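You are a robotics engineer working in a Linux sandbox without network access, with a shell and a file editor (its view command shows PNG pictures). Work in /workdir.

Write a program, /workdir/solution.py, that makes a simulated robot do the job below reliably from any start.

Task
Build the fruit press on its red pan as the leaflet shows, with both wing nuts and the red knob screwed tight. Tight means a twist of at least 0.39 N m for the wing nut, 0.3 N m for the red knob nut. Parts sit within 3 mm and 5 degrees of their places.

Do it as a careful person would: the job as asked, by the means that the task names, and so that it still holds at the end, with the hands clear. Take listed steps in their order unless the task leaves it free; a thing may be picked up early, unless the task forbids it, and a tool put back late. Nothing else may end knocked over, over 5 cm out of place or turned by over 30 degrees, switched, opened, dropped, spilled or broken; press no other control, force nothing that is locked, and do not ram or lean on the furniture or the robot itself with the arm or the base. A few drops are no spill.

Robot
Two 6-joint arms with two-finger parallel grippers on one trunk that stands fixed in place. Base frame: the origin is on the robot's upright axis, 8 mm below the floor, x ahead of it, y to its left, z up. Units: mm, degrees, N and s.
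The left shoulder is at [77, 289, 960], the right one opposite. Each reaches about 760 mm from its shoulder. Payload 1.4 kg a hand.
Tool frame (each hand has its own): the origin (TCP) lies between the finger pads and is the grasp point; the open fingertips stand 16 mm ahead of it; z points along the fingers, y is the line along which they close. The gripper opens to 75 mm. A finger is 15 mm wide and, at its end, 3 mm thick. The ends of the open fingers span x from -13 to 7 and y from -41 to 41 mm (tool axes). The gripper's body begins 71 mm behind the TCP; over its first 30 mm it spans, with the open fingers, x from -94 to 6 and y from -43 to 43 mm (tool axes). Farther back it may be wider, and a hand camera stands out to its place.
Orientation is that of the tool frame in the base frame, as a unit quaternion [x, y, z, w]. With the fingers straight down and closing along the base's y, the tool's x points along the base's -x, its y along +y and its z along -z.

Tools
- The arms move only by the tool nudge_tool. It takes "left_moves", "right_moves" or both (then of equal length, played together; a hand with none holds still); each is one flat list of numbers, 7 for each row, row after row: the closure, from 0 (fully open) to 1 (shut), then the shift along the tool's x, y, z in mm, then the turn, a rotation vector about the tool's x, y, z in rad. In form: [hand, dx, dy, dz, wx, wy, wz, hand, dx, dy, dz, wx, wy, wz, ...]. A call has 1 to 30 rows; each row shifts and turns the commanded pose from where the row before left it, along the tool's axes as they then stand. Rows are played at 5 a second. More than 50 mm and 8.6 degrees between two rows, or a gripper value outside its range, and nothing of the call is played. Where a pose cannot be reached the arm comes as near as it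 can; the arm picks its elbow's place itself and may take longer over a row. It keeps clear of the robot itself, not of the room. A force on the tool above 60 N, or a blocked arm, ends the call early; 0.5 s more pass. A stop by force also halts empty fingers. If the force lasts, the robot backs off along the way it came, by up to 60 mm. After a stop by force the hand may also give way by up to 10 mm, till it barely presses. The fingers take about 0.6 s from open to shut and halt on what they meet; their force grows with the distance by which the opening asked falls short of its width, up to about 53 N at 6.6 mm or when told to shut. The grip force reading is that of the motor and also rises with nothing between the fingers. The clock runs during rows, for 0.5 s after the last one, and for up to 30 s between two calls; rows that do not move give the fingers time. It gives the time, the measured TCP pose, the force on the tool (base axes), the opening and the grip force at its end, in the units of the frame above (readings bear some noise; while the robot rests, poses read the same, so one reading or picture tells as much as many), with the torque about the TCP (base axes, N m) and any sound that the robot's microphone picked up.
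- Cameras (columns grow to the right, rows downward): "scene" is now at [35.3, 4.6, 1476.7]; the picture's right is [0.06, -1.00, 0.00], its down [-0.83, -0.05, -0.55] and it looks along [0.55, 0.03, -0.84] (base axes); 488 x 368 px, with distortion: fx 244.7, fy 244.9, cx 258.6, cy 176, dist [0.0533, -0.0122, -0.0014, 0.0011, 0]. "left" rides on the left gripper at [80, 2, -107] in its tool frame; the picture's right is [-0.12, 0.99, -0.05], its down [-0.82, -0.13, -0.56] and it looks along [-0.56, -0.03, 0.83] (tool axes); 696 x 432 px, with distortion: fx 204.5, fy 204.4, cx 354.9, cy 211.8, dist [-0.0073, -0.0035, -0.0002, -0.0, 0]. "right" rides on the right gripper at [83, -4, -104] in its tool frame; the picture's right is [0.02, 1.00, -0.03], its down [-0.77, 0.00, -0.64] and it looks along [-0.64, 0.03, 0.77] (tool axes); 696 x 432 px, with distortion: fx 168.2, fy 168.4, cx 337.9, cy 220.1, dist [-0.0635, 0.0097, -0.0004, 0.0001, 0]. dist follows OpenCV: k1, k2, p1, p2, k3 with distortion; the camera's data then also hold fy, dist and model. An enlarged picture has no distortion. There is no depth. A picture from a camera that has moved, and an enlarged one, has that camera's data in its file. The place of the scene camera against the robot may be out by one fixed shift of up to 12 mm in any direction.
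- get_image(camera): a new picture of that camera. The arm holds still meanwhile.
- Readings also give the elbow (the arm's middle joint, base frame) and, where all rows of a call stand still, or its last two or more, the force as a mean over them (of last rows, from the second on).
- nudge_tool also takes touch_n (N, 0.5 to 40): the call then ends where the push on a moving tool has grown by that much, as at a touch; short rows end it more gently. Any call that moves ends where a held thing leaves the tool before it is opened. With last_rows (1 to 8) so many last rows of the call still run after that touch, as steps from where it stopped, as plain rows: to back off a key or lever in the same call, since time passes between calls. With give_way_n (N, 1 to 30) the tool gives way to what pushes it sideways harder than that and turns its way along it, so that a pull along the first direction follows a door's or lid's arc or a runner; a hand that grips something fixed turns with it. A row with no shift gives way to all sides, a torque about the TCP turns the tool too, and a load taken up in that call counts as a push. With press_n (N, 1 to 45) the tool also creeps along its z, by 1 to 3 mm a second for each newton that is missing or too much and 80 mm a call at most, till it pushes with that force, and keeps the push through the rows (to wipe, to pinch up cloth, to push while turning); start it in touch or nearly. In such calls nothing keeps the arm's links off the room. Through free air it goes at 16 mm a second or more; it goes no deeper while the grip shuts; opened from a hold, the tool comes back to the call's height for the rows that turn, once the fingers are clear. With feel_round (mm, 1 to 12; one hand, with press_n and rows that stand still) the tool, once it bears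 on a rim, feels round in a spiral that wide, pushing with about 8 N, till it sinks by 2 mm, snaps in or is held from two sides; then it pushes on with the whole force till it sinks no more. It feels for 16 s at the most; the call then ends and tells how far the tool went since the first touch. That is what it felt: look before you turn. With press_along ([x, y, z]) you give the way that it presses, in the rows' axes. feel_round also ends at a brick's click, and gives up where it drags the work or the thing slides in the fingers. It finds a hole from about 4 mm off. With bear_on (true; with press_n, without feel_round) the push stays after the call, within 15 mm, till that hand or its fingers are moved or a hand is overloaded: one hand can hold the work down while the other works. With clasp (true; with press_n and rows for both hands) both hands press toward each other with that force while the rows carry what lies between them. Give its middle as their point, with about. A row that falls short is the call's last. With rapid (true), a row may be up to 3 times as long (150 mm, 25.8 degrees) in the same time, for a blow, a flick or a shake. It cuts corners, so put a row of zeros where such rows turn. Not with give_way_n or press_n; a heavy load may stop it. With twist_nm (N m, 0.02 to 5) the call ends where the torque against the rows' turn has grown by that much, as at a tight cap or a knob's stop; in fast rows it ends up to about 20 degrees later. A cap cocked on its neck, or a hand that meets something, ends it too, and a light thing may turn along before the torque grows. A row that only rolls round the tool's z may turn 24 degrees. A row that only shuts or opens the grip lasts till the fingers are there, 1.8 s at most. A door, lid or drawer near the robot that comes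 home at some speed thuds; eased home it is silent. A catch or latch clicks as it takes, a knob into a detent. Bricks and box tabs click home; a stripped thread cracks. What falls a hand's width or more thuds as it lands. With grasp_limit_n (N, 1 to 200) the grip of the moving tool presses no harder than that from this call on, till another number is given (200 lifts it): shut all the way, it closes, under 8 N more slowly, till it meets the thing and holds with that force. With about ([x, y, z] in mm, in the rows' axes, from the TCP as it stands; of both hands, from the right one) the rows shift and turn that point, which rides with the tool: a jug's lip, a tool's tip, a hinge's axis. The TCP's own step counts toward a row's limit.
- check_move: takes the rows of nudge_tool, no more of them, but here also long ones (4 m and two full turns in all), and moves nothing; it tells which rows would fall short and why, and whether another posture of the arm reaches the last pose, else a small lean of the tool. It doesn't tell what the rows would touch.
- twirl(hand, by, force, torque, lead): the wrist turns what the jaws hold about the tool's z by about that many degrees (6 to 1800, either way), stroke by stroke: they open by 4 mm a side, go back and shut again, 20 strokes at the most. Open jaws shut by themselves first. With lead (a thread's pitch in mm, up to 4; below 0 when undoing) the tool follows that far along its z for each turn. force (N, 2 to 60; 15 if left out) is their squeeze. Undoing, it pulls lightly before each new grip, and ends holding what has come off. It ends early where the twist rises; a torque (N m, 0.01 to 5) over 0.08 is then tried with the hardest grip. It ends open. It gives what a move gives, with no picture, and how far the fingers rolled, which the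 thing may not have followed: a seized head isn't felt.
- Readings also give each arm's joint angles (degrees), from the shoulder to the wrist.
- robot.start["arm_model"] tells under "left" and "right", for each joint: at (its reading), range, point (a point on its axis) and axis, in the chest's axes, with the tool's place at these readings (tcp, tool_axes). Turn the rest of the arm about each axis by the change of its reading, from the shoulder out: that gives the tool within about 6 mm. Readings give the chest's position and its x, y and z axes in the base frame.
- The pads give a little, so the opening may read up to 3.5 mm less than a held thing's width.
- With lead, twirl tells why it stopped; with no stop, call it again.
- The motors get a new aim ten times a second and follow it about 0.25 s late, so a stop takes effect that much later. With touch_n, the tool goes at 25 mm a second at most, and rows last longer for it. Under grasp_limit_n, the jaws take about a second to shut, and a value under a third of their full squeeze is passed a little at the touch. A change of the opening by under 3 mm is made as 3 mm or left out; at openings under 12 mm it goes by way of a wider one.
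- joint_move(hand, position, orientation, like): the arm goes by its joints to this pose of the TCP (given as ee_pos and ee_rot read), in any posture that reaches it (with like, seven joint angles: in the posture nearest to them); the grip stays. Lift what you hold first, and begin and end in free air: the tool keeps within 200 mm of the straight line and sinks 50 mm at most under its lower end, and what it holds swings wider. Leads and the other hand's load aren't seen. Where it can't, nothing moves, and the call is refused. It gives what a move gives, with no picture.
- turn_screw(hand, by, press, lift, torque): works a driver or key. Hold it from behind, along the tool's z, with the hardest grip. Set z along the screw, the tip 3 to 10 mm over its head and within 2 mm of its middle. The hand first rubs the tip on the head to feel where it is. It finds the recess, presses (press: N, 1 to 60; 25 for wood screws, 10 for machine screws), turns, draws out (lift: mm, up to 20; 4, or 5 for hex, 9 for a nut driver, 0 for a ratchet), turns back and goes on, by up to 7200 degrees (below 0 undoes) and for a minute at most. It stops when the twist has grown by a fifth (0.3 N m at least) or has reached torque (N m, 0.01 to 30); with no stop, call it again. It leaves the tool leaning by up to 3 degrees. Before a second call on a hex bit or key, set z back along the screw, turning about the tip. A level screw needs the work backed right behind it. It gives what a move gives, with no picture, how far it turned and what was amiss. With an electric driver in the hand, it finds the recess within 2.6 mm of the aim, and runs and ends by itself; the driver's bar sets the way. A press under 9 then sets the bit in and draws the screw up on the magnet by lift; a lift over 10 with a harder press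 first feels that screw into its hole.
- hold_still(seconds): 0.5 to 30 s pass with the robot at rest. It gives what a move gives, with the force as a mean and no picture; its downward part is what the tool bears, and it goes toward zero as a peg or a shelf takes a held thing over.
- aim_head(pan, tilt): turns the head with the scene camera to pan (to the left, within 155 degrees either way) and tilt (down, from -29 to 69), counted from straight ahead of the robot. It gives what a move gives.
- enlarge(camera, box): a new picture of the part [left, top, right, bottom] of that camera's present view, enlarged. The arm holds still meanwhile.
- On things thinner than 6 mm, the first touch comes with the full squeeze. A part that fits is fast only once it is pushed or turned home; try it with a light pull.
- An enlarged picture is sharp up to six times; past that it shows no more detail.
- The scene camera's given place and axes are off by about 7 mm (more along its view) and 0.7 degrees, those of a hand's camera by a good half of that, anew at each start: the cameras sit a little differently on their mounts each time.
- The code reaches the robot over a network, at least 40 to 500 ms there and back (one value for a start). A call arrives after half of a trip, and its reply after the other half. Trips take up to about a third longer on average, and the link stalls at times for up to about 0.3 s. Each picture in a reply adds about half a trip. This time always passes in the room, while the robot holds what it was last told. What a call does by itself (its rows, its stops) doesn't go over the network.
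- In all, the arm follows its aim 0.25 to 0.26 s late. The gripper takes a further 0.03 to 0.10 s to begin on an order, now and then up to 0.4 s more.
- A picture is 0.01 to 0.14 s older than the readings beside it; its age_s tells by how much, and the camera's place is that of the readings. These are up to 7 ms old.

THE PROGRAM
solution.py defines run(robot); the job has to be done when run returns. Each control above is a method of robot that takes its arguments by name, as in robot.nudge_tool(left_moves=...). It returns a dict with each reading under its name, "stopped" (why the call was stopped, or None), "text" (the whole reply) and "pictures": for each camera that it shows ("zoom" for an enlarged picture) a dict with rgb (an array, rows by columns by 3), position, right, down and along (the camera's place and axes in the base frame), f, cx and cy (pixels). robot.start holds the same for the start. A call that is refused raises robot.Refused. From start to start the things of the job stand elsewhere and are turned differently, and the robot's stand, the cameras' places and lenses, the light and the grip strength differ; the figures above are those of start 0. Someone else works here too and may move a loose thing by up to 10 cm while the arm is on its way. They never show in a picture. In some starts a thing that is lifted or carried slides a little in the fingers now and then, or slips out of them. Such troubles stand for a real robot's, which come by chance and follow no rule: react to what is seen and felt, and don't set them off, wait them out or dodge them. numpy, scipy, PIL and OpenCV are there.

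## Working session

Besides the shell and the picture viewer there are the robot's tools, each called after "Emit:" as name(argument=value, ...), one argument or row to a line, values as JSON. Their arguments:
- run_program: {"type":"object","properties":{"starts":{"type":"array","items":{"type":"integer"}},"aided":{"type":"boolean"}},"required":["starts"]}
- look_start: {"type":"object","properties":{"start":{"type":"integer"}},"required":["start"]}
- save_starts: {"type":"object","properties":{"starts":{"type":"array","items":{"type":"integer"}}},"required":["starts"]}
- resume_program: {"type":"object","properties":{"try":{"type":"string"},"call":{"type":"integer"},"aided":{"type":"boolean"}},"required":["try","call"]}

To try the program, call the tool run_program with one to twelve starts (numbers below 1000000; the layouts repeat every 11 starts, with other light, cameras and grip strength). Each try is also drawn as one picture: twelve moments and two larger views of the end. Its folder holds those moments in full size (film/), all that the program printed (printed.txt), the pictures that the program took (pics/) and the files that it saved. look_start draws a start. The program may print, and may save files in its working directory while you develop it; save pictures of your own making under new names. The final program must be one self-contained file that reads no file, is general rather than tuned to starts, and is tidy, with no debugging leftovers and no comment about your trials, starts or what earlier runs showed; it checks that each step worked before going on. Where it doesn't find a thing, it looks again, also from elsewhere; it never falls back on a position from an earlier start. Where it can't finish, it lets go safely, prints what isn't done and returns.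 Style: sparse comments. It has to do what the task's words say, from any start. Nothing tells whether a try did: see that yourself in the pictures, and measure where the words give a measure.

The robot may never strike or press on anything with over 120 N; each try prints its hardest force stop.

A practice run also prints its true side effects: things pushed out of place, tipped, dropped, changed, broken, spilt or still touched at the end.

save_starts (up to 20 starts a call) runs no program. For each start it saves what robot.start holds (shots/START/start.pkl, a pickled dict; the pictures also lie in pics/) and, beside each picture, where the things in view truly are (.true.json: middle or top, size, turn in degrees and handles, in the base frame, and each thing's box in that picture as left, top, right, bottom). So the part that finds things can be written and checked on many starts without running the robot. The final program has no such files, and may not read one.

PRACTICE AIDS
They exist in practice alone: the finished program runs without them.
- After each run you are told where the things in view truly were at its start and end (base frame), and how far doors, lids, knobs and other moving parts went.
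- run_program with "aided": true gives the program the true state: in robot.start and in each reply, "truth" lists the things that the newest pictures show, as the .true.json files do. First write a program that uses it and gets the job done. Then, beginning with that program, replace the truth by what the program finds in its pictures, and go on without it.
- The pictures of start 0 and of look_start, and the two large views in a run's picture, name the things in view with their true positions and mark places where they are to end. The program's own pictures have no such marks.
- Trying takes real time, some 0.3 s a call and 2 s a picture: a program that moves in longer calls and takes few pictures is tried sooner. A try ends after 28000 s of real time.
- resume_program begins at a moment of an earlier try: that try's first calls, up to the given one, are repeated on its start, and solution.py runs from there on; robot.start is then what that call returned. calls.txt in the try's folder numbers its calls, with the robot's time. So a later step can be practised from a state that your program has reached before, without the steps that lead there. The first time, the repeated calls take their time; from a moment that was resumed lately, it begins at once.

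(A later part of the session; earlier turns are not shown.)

View /workdir/runs/046_start56/film.png

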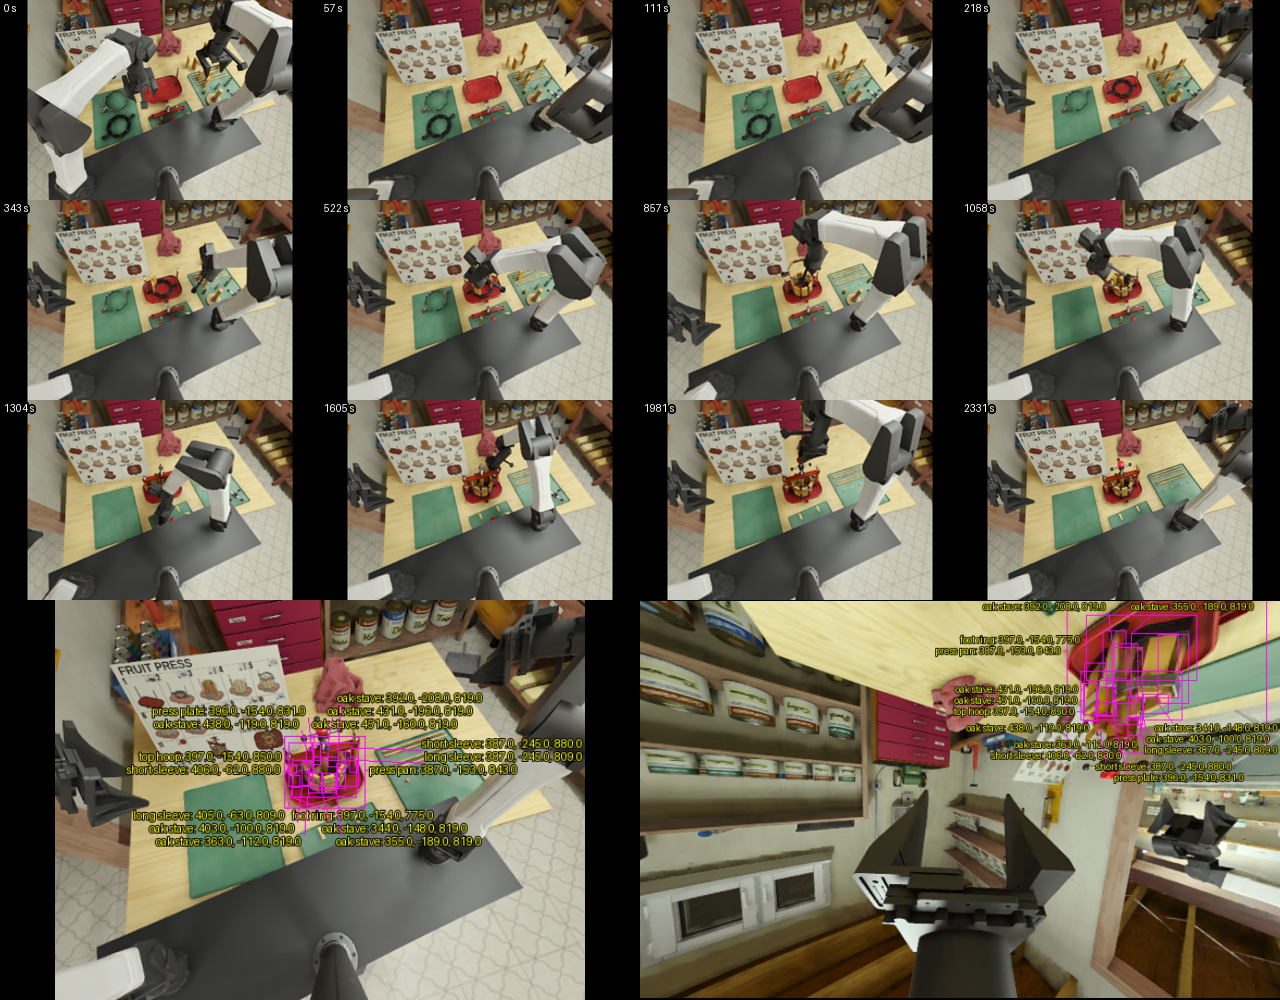

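```bash
cd /workdir && ls && wc -l src/*.py && cat build.py && cat src/main.py && grep -n "def holding" -A22 src/job.py && grep -n "STAND_FRONT\|STAND_TOP\|berth" src/*.py
```

```text
build.py
dev
log.txt
mont.py
pics
runs
shots
solution.py
src
src_bak1
src_bak2
start0
tmp
   278 src/arm.py
   193 src/fit.py
    13 src/head.py
   478 src/job.py
   133 src/kin.py
    25 src/main.py
   502 src/plan.py
   156 src/screw.py
   144 src/shapes.py
   157 src/solid.py
   300 src/survey.py
   265 src/view.py
  2644 total
import sys,os
MODS=[m for m in ['head','kin','arm','view','solid','shapes','fit','survey','plan','job','screw','main'] if os.path.exists(f'/workdir/src/{m}.py')]
src=''.join(open(f'/workdir/src/{m}.py').read() for m in MODS)
open('/workdir/dev/lib.py','w').write(src)
extra=''.join('\n\n'+open(f).read() for f in sys.argv[1:])
open('/workdir/solution.py','w').write(src+extra)


def finish(job, planner, seat):
    """Fills a seat, and screws its part tight if it is a nut."""
    if all(thing.seat is not seat for thing in job.world.things):
        job.fill(planner, seat)
    if seat.kind in TIGHT:
        Screwing(job, next(thing for thing in job.world.things if thing.seat is seat)).run()


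def run(robot):
    job, undone = Job(robot), [seat.kind for group in seats(1) for seat in group]
    try:
        job.persist(job.survey)
        for group in seats(job.world.size):
            planner = Planner(job.rig, job.world, group[0].kind)
            for seat in planner.order(group):
                job.persist(lambda: finish(job, planner, seat))
                job.persist(job.straighten)
                undone.pop(0)
    except Trouble as trouble:
        print(f"The press is not finished, as {trouble}. Not done: {', '.join(undone)}.")
    if job.world.things:
        with contextlib.suppress(Trouble):
            job.persist(job.free_hands)
149:    def holding(self):
150-        """Follows the held part, and tells whether the jaws still stand at its width."""
151-        arm = self.move.arm
152-        self.move.thing.pose = arm.tool() @ inv(self.grip)
153-        return -5 < arm.width - self.move.grasp.width < 3.5
154-
155-    def check(self, stopped=None):
156-        if self.move and not self.holding():
157-            raise Trouble(f"the {self.move.thing.kind} is not in the fingers as it should be")
158-        if stopped:
159-            raise Trouble(f"the arm was stopped ({stopped})")
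160-
161-    def travel(self, arm, target):
162-        points, load = arm.skin(max(arm.width, 75 * (1 - arm.closure))), None
163-        if self.move and self.move.arm is arm:
164-            load = self.move.thing
165-            points = np.vstack([points, apply(inv(self.grip), load.shape.skin)])
166-        else:
167-            arm.unload()
168-        balls = arm.other.balls(arm.other.tool())
169-        rows = route(arm, Relief(self.world, load), balls, arm.true_pose(arm.wish), target, points)
170-        arm.goal = target
171-        self.check(arm.run(rows))
src/arm.py:14:STAND_FRONT, STAND_TOP = 167.0, 862.0
src/arm.py:64:        self.slack, self.berth, self.closure, self.width = 0.0, 0.0, 0.0, start[hand + "_width"]
src/arm.py:101:        x, y, z = (apply(tool, self.skin(self.width)) - [self.berth, 0, self.berth]).T
src/arm.py:102:        inside = (x < STAND_FRONT) & (np.abs(y) < 440) & (z > STAND_TOP - 81 - 2 * self.berth) & (z < STAND_TOP)
src/arm.py:103:        out, up = STAND_FRONT - x[inside].min(initial=STAND_FRONT), STAND_TOP - z[inside].min(initial=STAND_TOP)
src/arm.py:181:                self.berth += 2 * ("robot's body" in reply["text"])
```

```bash
cd /workdir && cat dev/hook.py && cat tmp/t13.py
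```

```text
import pickle, time, traceback, os
np.set_printoptions(precision=1, suppress=True, linewidth=220)
LOG = open('log.txt', 'w', buffering=1); T0 = time.time()
class Spy:
    def __init__(s, robot, n=0): s._r, s.start, s.Refused, s.n, s.t, s.truth = robot, robot.start, robot.Refused, n, 0, None
    def __getattr__(s, name):
        def call(**k):
            r = getattr(s._r, name)(**k); s.n += 1; s.t = r.get('time_s', s.t); s.last = r
            if r.get('truth'): s.truth = r['truth']
            extra = [l for l in r['text'].split('\n') if not l.startswith(('time_s', 'left_', 'right_', 'chest', 'head pan', 'left joints', 'right joints', 'truth', 'stops so far'))]
            if name not in ('enlarge', 'get_image') and (r.get('stopped') or extra): log('  !!', name, r.get('stopped'), str(extra)[:300])
            return r
        return call
SPY = None
def log(*a): print(f'{SPY.n:4d} {SPY.t:5.0f} {time.time()-T0:5.0f}', *a, file=LOG)
def pg(a, b):
    g = gap(a, b); return f'{g[:3]}{np.degrees(g[3:])}'
def after(cls, name, fn):
    old = getattr(cls, name)
    def new(s, *a, **k):
        r = old(s, *a, **k); fn(s, r, *a); return r
    setattr(cls, name, new)
def vd(v): return dict(jpg=cv2.imencode('.jpg', v.rgb, [1, 93])[1], f=v.f, centre=v.centre, pose=v.pose)
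def state(job):
    w, rig = job.world, job.rig; m = job.move
    return dict(n=SPY.n, scene=rig.scene, lens=rig.lens, arms={h: {k: v for k, v in a.__dict__.items() if k not in ('rig', 'palm')} for h, a in rig.arms.items()},
        world={k: getattr(w, k) for k in ('size', 'table', 'clutter', 'flats', 'plinth', 'clearings', 'letdowns')}, homes=[t.home for t in w.things], last=job.last and job.last[0] in w.things and (w.things.index(job.last[0]), job.last[1]), things=[(t.kind, t.pose, t.seat and tuple(t.seat)) for t in w.things], grip=job.grip, spot=job.spot, bench=job.eyes.bench,
        move=m and mv(w, m))
def mv(w, m): return (m.cost, m.arm.hand, w.things.index(m.thing), tuple(m.grasp), *m[4:])
def save(job, tag=''):
    pickle.dump(state(job) | dict(backdrop=getattr(job, 'packed', None)), open(f'state{SPY.n}.pkl', 'wb')); log('STATE', SPY.n, tag)
def restore(robot, S):
    job = Job.__new__(Job); rig = job.rig = Rig.__new__(Rig); w = job.world = World(); rig.robot, rig.scene, rig.lens, rig.arms, rig.reply = robot, S['scene'], S['lens'], {}, None
    for h, d in S['arms'].items():
        a = rig.arms[h] = Arm.__new__(Arm); a.berth = 0; a.__dict__.update(d); a.rig = rig; a.palm = palm_shape(a.mount[:3, 3])
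    w.__dict__.update(S['world']); w.resize(w.size)
    for k, p, s in S['things']:
        t = Thing(k, w.shapes[k], p); w.things.append(t)
        t.seat = s and min((x for g in seats(w.size) for x in g if x.kind == k), key=lambda x: norm(x.place[:3, 3] - s[1][:3, 3]))
    m = S['move']; job.move = m and Move(m[0], rig.arms[m[1]], w.things[m[2]], Grasp(*m[3]), *m[4:]); job.grip = S['grip']; job.spot = S.get('spot'); job.eyes = Eyes(rig, w)
    m = S.get('last'); job.last = None if not m else (w.things[m[0]], m[1]) if len(m) == 2 else (w.things[m[2]], m[4])
    job.eyes.bench = S.get('bench', job.eyes.bench)
    if S.get('backdrop') is not None: w.backdrop = tones(cv2.imdecode(S['backdrop'][0], 1)), cv2.imdecode(S['backdrop'][1], 0) > 0
    job.packed = S.get('backdrop')
    for t, h in zip(w.things, S.get('homes', [])): t.home = h
    return job
JOB = None; VIEWS = []
def keep(tag, thing, fit):
    if os.path.exists(f'look{SPY.n}_{tag}.pkl'): return
    pickle.dump(dict(views=[vd(v) for v in VIEWS], state=state(JOB), thing=JOB.world.things.index(thing), fit=tuple(fit), truth=SPY.truth), open(f'look{SPY.n}_{tag}.pkl', 'wb'))
def qual(fit): return f'q{fit.quality:.2f} s{fit.seen:.1f}'
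def _look(s, r, *a): VIEWS[:] = r
after(Eyes, 'look', _look)
after(Eyes, 'survey', lambda s, r: log('survey size %.3f' % s.world.size, len(s.world.things)))
after(World, 'remember', lambda s, r, v: setattr(JOB, 'packed', (cv2.imencode('.jpg', v.rgb, [1, 97])[1], cv2.imencode('.png', np.uint8(s.backdrop[1]))[1])))
after(Job, 'survey', lambda s, r: save(s, 'surveyed'))
after(Job, 'fill', lambda s, r, *a: save(s))
after(Screwing, 'run', lambda s, r, *a: save(s.job))
after(Job, 'recover', lambda s, r: save(s, 'recovered'))
def before(cls, name, fn):
    old = getattr(cls, name)
    def new(s, *a, **k):
        fn(s, *a); return old(s, *a, **k)
    setattr(cls, name, new)
_astray = Eyes.astray; QUIET = []
def astray(s, things, arm):
    QUIET[:] = [0]; r = _astray(s, things, arm); q = QUIET[1:]; QUIET.clear()
    log('    WATCH', arm.miss(), arm.force, ' '.join(f'{f.quality:.2f}/{f.seen:.1f}' for f in sorted(q, key=lambda f: f.quality)[:5]))
    if r: keep('watch', r[0], Fit(r[0].pose, 0, 0, 1))
    return r
Eyes.astray = astray
def _trouble(s, msg):
    Exception.__init__(s, msg); log('TROUBLE', msg, [a.width for a in JOB.rig.arms.values()], [f.name for f in traceback.extract_stack()[-8:-1] if f.name != 'new']); print(SPY.n, msg[:70])
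    global WOES; WOES += 1
    if WOES > MOST_WOES: raise RuntimeError('too many troubles')
WOES, MOST_WOES, SEEKING = 0, 11, [0]
Trouble.__init__ = _trouble
before(Job, 'recover', lambda s: save(s, 'to recover'))
def _seek(s, spots, views):
    if spots: log('  SEEK', np.array(spots)); pickle.dump(dict(views=[vd(v) for v in views], state=state(s), thing=0, fit=(None,) * 4, truth=SPY.truth), open(f'look{SPY.n}_seek.pkl', 'wb'))
before(Job, 'seek', _seek)
_find = World.find
def find(s, kinds, views, *a):
    n = len(s.things); t0 = time.process_time(); _find(s, kinds, views, *a); SEEKING[0] += time.process_time() - t0
    if SEEKING[0] > 900: raise RuntimeError('seeking too long')
    if a[1] < 0.45 and kinds not in ALIKE[:3] or len(a) > 3:
        for t in s.things[n:]:
            s.things.remove(t); log('  FOUND', t.kind, t.at, 'up %.2f' % t.pose[2, 2], 'least', a[1], qual(s.pin_down(t.kind, t.pose, views))); s.things.append(t)
World.find = find
after(Eyes, 'anchor', lambda s, r, v: log('    anchor', qual(r), pg(r.pose, s.world.pan.pose)))
after(World, 'move_press', lambda s, r, p: log('    PRESS MOVED', p[:3, 3], np.degrees(yaw_of(p)).round(1)))
after(Eyes, 'in_hand', lambda s, r, a, t, v, *k: (log('    in_hand', qual(r), pg(inv(a.tool()) @ r.pose, inv(a.tool()) @ t.pose)), keep('hand', t, r)))
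after(Eyes, 'standing', lambda s, r, t, *a: QUIET.append(r) if QUIET else (log('    standing', qual(r), pg(r.pose, t.pose)), keep('stand', t, r)))
after(Eyes, 'seated', lambda s, r, t, p, *a: (log('  SEATED', t.kind, qual(r), pg(inv(s.world.pan.pose) @ r.pose, p)), keep('seat', t, r)))
after(Eyes, 'askew', lambda s, r, st: (log('  ASKEW', [pg(inv(s.world.pan.pose @ t.seat.place) @ t.pose, np.eye(4)) + str(t.seat.place[:2, 3]) for t in r]), r and print(SPY.n, 'askew', len(r)), keep('lean', s.world.pan, Fit(s.world.pan.pose, 0, 0, 1))))
after(Planner, 'next_move', lambda s, r, *a: log('MOVE', r[0].thing.kind, r[0].thing.at, r[0].arm.hand, 'direct' if r[1] else 'STAGE', f'cost {r[0].cost:.1f} tilt {np.degrees(np.arcsin(-r[0].grasp.tool[2,0])):.0f} w {r[0].grasp.width:.1f} short {r[0].short:.1f}'))
after(Job, 'pick', lambda s, r, m: log('    gripped', m.arm.width, m.arm.miss(), m.arm.force))
after(Arm, 'open_to', lambda s, r, w, *a: w == 0 and log('    shut', s.width))
after(Job, 'aim', lambda s, r, *a: log('    aimed', s.move.arm.miss(), s.move.arm.force))
after(Job, 'sink', lambda s, r, h, *a: log(f'    sink {h:.1f}', s.move.arm.miss(), s.move.arm.force, s.move.arm.width))
_threaded = Job.threaded
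def threaded(s, h):
    old = s.check; seen = []
    def check(*a): old(*a); seen.append(s.move.thing.at - s.target()[:3, 3])
    s.check = check
    try: r = _threaded(s, h)
    finally: del s.check
    log('    THREADED', r, '%.1f' % norm((seen[0] - seen[1])[:2]), *seen); return r
Job.threaded = threaded
after(Arm, 'shake', lambda s, r, *a: log('    SHAKEN'))
def tr(name): return [(t['centre'], t.get('yaw')) for t in SPY.truth or [] if name in t['name']]
before(Screwing, 'bear_on', lambda s: log('  BEAR yaw %.0f' % np.degrees(yaw_of(s.thing.pose)), np.array(firm_sweep(s.costs, s.thing.kind, yaw_of(s.thing.pose))) * [1, 57.3, 57.3, 57.3]))
after(Screwing, '__init__', lambda s, r, *a: log('SCREW', s.thing.kind, s.arm.hand, np.degrees(free_sweep(s.costs, s.thing.kind)[1:])))
after(Job, 'descend', lambda s, r, a, *k: log('    descended', pg(a.goal, a.tool()), a.force))
after(Screwing, 'bear_on', lambda s, r: log('  BORE %.2f held' % r, s.holder.width, pg(s.holder.goal, s.holder.tool()), s.holder.force))
after(Screwing, 'swing', lambda s, r, *a: log(f'    swing {np.degrees(s.azimuth):.0f}', pg(s.arm.goal, s.arm.tool()), s.arm.force, f'tw {s.twist():.2f} w', s.arm.width, 'G', SPY.last[s.arm.hand + '_gripper_force'], 'H', gap(s.holder.goal, s.holder.tool())[[0, 1, 5]] * [1, 1, 57.3]))
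after(Screwing, 'follow', lambda s, r, *a: log('  STROKE F', pg(inv(s.world.pan.pose) @ s.thing.pose, s.thing.seat.place)))
after(Screwing, 'look', lambda s, r: log('    pan', tr('pan')))
def begin(robot, resume=None):
    global SPY, JOB
    import glob
    S = resume and pickle.load(open(resume, 'rb'))
    if not S and robot.start['time_s'] > 1:
        Q = {h: fused_joints(h, robot.start) for h in SIDE}
        A = [pickle.load(open(p, 'rb')) for p in sorted(glob.glob('/workdir/runs/*/state*.pkl'), reverse=True)]
        D = [max(np.abs(a['q'] - Q[h]).max() for h, a in S['arms'].items()) for S in A]; S = A[np.argmin(D)]
        print('state', S['n'], min(D)); assert min(D) < 0.01
    SPY = Spy(robot, S['n'] if S else 0)
    JOB = restore(SPY, S) if S else Job(SPY)
    return JOB
def run(robot):
    job=begin(robot); w=job.world
    try:
        if not w.things: job.persist(job.survey)
        else:
            if job.last or job.move: job.recover()
            job.stand_by(); job.persist(job.straighten)
        for group in seats(w.size):
            kind=group[0].kind; P=Planner(job.rig,w,kind); todo=[]
            for s in group:
                own=[t for t in w.of(kind) if t.seat and np.allclose(t.seat.place,s.place)]
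                if not own: todo.append(s)
                elif kind in TIGHT and gap(own[0].pose,w.pan.pose@s.place)[2]>1.5: own[0].seat=s; job.persist(lambda: finish(job,P,s))
            for seat in P.order(todo): job.persist(lambda: finish(job,P,seat)); job.persist(job.straighten)
            if 'extra' in globals(): extra(job,kind)
        import resource; print('ALL DONE',SPY.n,SPY.t,resource.getrusage(0).ru_maxrss//1024,'MB',round(time.process_time()),round(time.time()-T0))
        job.free_hands()
    except Exception as e:
        log(traceback.format_exc()); print('FAILED',repr(e)); save(job)
    if w.things:
        V=job.eyes.look(apply(w.pan.pose,w.press().corners)); keep('end',w.pan,Fit(w.pan.pose,0,0,1))
```

```bash
cd /workdir && cat src/head.py src/arm.py
```

```text
"""Builds the fruit press shown on the leaflet."""
import contextlib
import functools
import itertools
from typing import NamedTuple

import cv2
import numpy as np
from scipy import ndimage, sparse
from scipy.spatial import ConvexHull
from scipy.spatial.distance import cdist
from scipy.spatial.transform import Rotation



class Trouble(Exception):
    """A step didn't work."""


PLAY = np.radians(0.09)
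DRAG = np.radians([0.21, 0.25, 0.13, 0.13, 0.24, 0.25])
STIFFNESS = np.array([75, 75, 75, 10, 10, 10])
CREEP = np.radians(0.05)
RUN_UP = np.radians([0.2, 0, 0, 0, 0.4, 0.4])
JOINT_LOW = np.radians([-140, -60, 28, -85, -80, -115])
JOINT_HIGH = np.radians([140, 110, 168, 85, 80, 115])
STAND_FRONT, STAND_TOP = 167.0, 862.0


def sag(hand, q):
    """How far the links hang beyond the motors' readings."""
    tool, points, axes = chain(hand, q)
    masses = [(1, 1.5, (points[1] + points[2]) / 2), (2, 1.0, (points[2] + points[3]) / 2),
              (3, 0.45, points[3]), (4, 0.4, points[4]), (5, 1.0, points[4] + 60 * tool[:3, 2])]
    torque = np.zeros(6)
    for last, mass, at in masses:
        lever = at - points[:last + 1]
        torque[:last + 1] += 0.00981 * mass * (axes[:last + 1, 1] * lever[:, 0] - axes[:last + 1, 0] * lever[:, 1])
    angles = torque * [0, 0.035, 0, 0.29, 0.6, 0]
    angles[4] += 0.1 * np.tanh(torque[4] / 0.05)
    return np.radians(angles)


def fused_joints(hand, reply):
    """Joint angles from the rounded joint and pose readings together."""
    q = read_joints(hand, reply)
    tool, points, axes = chain(hand, q)
    jacobian = np.vstack([np.cross(axes, tool[:3, 3] - points).T, axes.T, np.eye(6)])
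    weight = 1 / np.r_[[0.12] * 3, [0.0007] * 3, [0.0006] * 6]
    miss = np.r_[gap(read_pose(hand, reply), tool), np.zeros(6)]
    return q + np.linalg.lstsq(jacobian * weight[:, None], miss * weight, rcond=None)[0]


def camera_pose(picture):
    u, _, v = np.linalg.svd(np.column_stack([picture["right"], picture["down"], picture["along"]]))
    return pose(picture["position"], u @ v)


def eased(count):
    """Fractions of a path that start and end slowly."""
    speed = np.minimum(1, np.minimum(np.arange(1, count + 1), np.arange(count, 0, -1)) / 2.5)
    return np.cumsum(speed) / speed.sum()


class Arm:
    """One arm: what it is told, what it reads, and the calibrated model of where it truly is."""

    def __init__(self, rig, hand):
        self.rig, self.hand = rig, hand
        start = rig.robot.start
        self.q = self.wish = fused_joints(hand, start)
        self.aim = self.goal = fk(hand, self.q)
        self.offset, self.base = np.zeros(6), np.eye(4)
        self.mount = inv(self.aim) @ camera_pose(start["pictures"][hand])
        self.palm = palm_shape(self.mount[:3, 3])
        self.bias, self.way = np.zeros(6), np.zeros(6)
        self.slack, self.berth, self.closure, self.width = 0.0, 0.0, 0.0, start[hand + "_width"]
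        self.force, self.torque = np.zeros(3), np.zeros(3)

    @property
    def other(self):
        return next(arm for arm in self.rig.arms.values() if arm is not self)

    def true_joints(self, q, slack=0.0):
        return q + self.offset + sag(self.hand, q + self.offset) + [slack, 0, 0, 0, 0, 0]

    def true_pose(self, q, slack=0.0):
        return self.base @ fk(self.hand, self.true_joints(q, slack))

    def tool(self):
        return self.true_pose(self.q, self.slack)

    def posture(self, tool):
        return ik(self.hand, inv(self.base) @ tool)

    def joints_for(self, tool):
        q = self.posture(tool)[0]
        return q - self.offset - sag(self.hand, q)

    def margin(self, tool):
        """Degrees left to the nearest joint limit or to full stretch; negative when out of reach."""
        q = self.posture(tool)[0] - self.offset
        return np.degrees(np.minimum(q - JOINT_LOW, JOINT_HIGH - q).min(axis=-1))

    def skin(self, opening):
        """Points all over the hand."""
        return np.vstack([self.palm.skin] + [apply(at, shape.skin) for shape, at in jaws(np.eye(4), opening)])

    def spared(self, q):
        """The nearest motor angles that keep the hand as far from the robot's stand as the robot demands."""
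        tool = fk(self.hand, q)
        if tool[0, 3] > 350:
            return q
        x, y, z = (apply(tool, self.skin(self.width)) - [self.berth, 0, self.berth]).T
        inside = (x < STAND_FRONT) & (np.abs(y) < 440) & (z > STAND_TOP - 81 - 2 * self.berth) & (z < STAND_TOP)
        out, up = STAND_FRONT - x[inside].min(initial=STAND_FRONT), STAND_TOP - z[inside].min(initial=STAND_TOP)
        return ik(self.hand, pose([out, 0, 0] if out < up else up * UP) @ tool)[0] if out else q

    def links(self, tool):
        """Points along the middle of the upper arm, the forearm and the wrist."""
        _, points, axes = chain(self.hand, self.posture(tool)[0])
        shoulder, elbow, bend, wrist = np.moveaxis(points[..., 1:5, :], -2, 0)
        ends = [(shoulder, elbow), (elbow, bend), (bend, wrist), (wrist - 60 * axes[..., 4, :], wrist + 60 * axes[..., 4, :])]
        return apply(self.base, np.concatenate([np.linspace(a, b, 8, axis=-2) for a, b in ends], axis=-2)[..., 3:, :])

    def balls(self, tool):
        """Middles and radii of balls that enclose the arm and its hand."""
        hand = np.array([[0, 0, 0, 35], [-20, 0, -30, 45], [-15, 0, -70, 52], [-70, 0, -70, 52], [-44, 0, -120, 40],
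                         [35, 0, -120, 25], [*self.mount[:3, 3] - 12 * UP, 30]])
        links = self.links(tool)
        middles = hand[:, :3] @ np.swapaxes(tool[..., :3, :3], -1, -2) + tool[..., None, :3, 3]
        return np.concatenate([links, middles], axis=-2), np.r_[[65] * links.shape[-2], hand[:, 3]]

    def room(self, tools, balls):
        """For each tool pose, how far the arm would be from the other arm's balls."""
        middles, radii = self.balls(tools)
        apart = (cdist(middles.reshape(-1, 3), balls[0]) - balls[1]).min(axis=1)
        return (apart.reshape(middles.shape[:-1]) - radii).min(axis=-1)

    def blocks(self):
        """Shapes that stand for what the arm hides from a camera."""
        tool, (_, points, axes) = self.tool(), chain(self.hand, self.true_joints(self.q))
        shoulder, elbow, bend, wrist = points[1:5]
        root = bend + rot((BEND - np.pi / 2) * axes[2]) @ (elbow - bend)
        middles = np.vstack([np.linspace(shoulder, elbow, 7), np.linspace(root, bend, 7), wrist, (bend + wrist) / 2])
        return jaws(tool, self.width) + [(self.palm, tool)] + [(LINK, pose(p)) for p in apply(self.base, middles)]

    def note(self, reply, passed=()):
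        q = fused_joints(self.hand, reply)
        last = self.q[0]
        for angle in [a for a in passed if abs(a - q[0]) > 6 * PLAY] + [q[0]]:
            self.slack = float(np.clip(self.slack - (angle - last), -PLAY, PLAY))
            last = angle
        self.q = q
        self.width = reply[self.hand + "_width"]
        self.force = np.array(reply[self.hand + "_ft_force"])
        self.torque = np.array(reply[self.hand + "_ft_torque"])

    def trim(self):
        """Puts part of the joints' present lag down to their load, so that further rows make up for it."""
        lag = self.wish - self.q - [self.slack, 0, 0, 0, 0, 0]
        self.bias = self.bias + np.clip(lag * np.interp(np.abs(lag), [0.003, 0.015], [0.35, 0.9]), -0.04, 0.04)

    def unload(self):
        """Forgets what was put down to a load."""
        self.bias = self.bias.clip(-0.007, 0.007)

    def run(self, joints, rest=1, opening=None, **options):
        """Sets the jaws, then plays motor joint angles, leading each joint by its friction; tells why it stopped, if it did."""
        robot, joints = self.rig.robot, list(joints) + [joints[-1]] * rest
        for first in range(0, len(joints), 29):
            rows, batch, before = [], joints[first:first + 29], (self.aim, self.wish, self.way, self.closure)
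            if opening is not None and not first:
                self.closure = float(np.clip(1 - opening / 75, 0, 1))
                rows = [self.closure] + [0] * 6
            for q in [self.spared(q + self.bias) - self.bias for q in batch]:
                self.way = np.where(np.abs(q - self.wish) > CREEP, np.sign(q - self.wish), self.way)
                step = inv(self.aim) @ fk(self.hand, self.spared(q + self.bias + DRAG * self.way))
                shift, turn = step[:3, 3].round(1), rotvec(step[:3, :3]).round(3)
                rows += [self.closure, *shift, *turn]
                self.aim, self.wish = self.aim @ pose(shift, rot(turn)), q
            try:
                reply = robot.nudge_tool(**{self.hand + "_moves": [float(x) for x in rows]}, **options)
            except robot.Refused as refusal:
                self.aim, self.wish, self.way, self.closure = before
                raise Trouble(f"a move was refused ({refusal})")
            self.rig.note(reply, self, [q[0] for q in batch])
            stopped = reply["stopped"] or ""
            amiss = "out of reach" in reply["text"] or "leant on" in reply["text"] or "force" in stopped or "block" in stopped
            if amiss or stopped:
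                self.aim, self.wish, self.goal = fk(self.hand, self.q), self.q, self.tool()
                self.bias, self.way = np.zeros(6), np.zeros(6)
            if amiss:
                self.berth += 2 * ("robot's body" in reply["text"])
                with contextlib.suppress(robot.Refused):
                    self.rig.note(robot.joint_move(hand=self.hand, position=reply[self.hand + "_ee_pos"],
                                                   orientation=reply[self.hand + "_ee_rot"],
                                                   like=reply[self.hand + "_joint angles"]))
                raise Trouble("the arm fell short or touched something")
            if stopped:
                return stopped
        return None

    def rows(self, path, speed=38.0, turn=0.115):
        """Motor joint angles along path(0..1), within so many mm and rad a row."""
        marks = np.linspace(0, 1, 31)
        poses = fk(self.hand, np.array([path(s) for s in marks]))
        steps = np.array([gap(b, a) for a, b in zip(poses, poses[1:])])
        total = np.r_[0, np.cumsum(np.maximum(norm(steps[:, :3]) / speed, norm(steps[:, 3:]) / turn) + 1e-6)]
        count = int(np.ceil(total[-1] + min(1.8, total[-1] * 1.2) + 0.01))
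        return [path(s) for s in np.interp(eased(count) * total[-1], total, marks)]

    def line(self, start, end, speed=38.0):
        step = gap(end, start)
        return self.rows(lambda s: self.joints_for(nudged(start, s * step)), speed)

    def through(self, stops):
        marks = np.linspace(0, 1, len(stops))
        return self.rows(lambda s: np.array([np.interp(s, marks, angles) for angles in np.transpose(stops)]))

    def swing(self, q, **options):
        """Straight in joint space to the given motor angles."""
        self.goal = self.true_pose(q)
        return self.run(self.through([self.wish, q]), **options)

    def glide(self, target, speed=20.0, **options):
        """In a straight line to a true tool pose."""
        start, self.goal = self.true_pose(self.wish), target
        return self.run(self.line(start, target, speed), **options)

    def miss(self, points=None):
        """How far points that ride with the tool still are from these goals."""
        points = self.goal[:3, 3] if points is None else points
        return points - apply(self.tool() @ inv(self.goal), points)

    def settle(self, target, within=0.8, points=None):
        """Brings the tool down to a pose in free air, each joint always from the same side."""
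        self.goal, q = target, self.joints_for(target)
        back = self.joints_for(raised(target, 8)) + RUN_UP - q
        for count in range(4):
            self.trim()
            stopped = self.run(self.through([self.wish, q + back]) + [q + back * s for s in (1, 0.6, 0.3, 0.1, 0)], 0)
            if stopped or (count and norm(self.miss()) > 10):
                self.unload()
                raise Trouble("the hand met something")
            if norm(self.miss(points) * [1, 1, 0.3]).max() < within:
                break

    def lead(self, point, force, torque=(0, 0, 0)):
        """By how much the joints must be told to go on to exert a force at a point, and a torque."""
        _, points, axes = chain(self.hand, self.true_joints(self.q))
        return ((np.cross(point - apply(self.base, points), force) / 1000 + torque) * axes).sum(axis=1) / STIFFNESS

    def shake(self, point, force):
        """Where the tool is held up above its goal, bears straight down on a point and rocks."""
        resting = self.joints_for(raised(self.goal, -self.miss(point)[2]))
        pushes = [0 * UP, -UP / 3, -2 * UP / 3, *np.tile(polygon(0.22, -1, 6), (2, 1)), -2 * UP / 3, -UP / 3]
        return self.run([resting + self.lead(point, force * push) for push in pushes] + [self.wish])

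    def relax(self):
        """Stops pushing against whatever holds the tool."""
        self.glide(self.tool())

    def open_to(self, width, rest=0):
        return self.run([self.wish], rest, width)


class Rig:
    """The robot: both arms and the scene camera."""

    def __init__(self, robot):
        self.robot = robot
        self.arms = {hand: Arm(self, hand) for hand in SIDE}
        self.scene = camera_pose(robot.start["pictures"]["scene"])
        self.lens = {name: {k: v for k, v in picture.items() if k != "rgb"} | {"size": picture["rgb"].shape[1::-1]}
                     for name, picture in robot.start["pictures"].items()}
        self.reply = robot.start

    def note(self, reply, mover=None, passed=()):
        self.reply = reply
        for arm in self.arms.values():
            arm.note(reply, passed if arm is mover else ())

    def camera(self, name):
        return self.scene if name == "scene" else self.arms[name].tool() @ self.arms[name].mount

    def rebase(self, change):
        self.scene = change @ self.scene
        for arm in self.arms.values():
            arm.base = change @ arm.base
            arm.goal = arm.true_pose(arm.wish)
```

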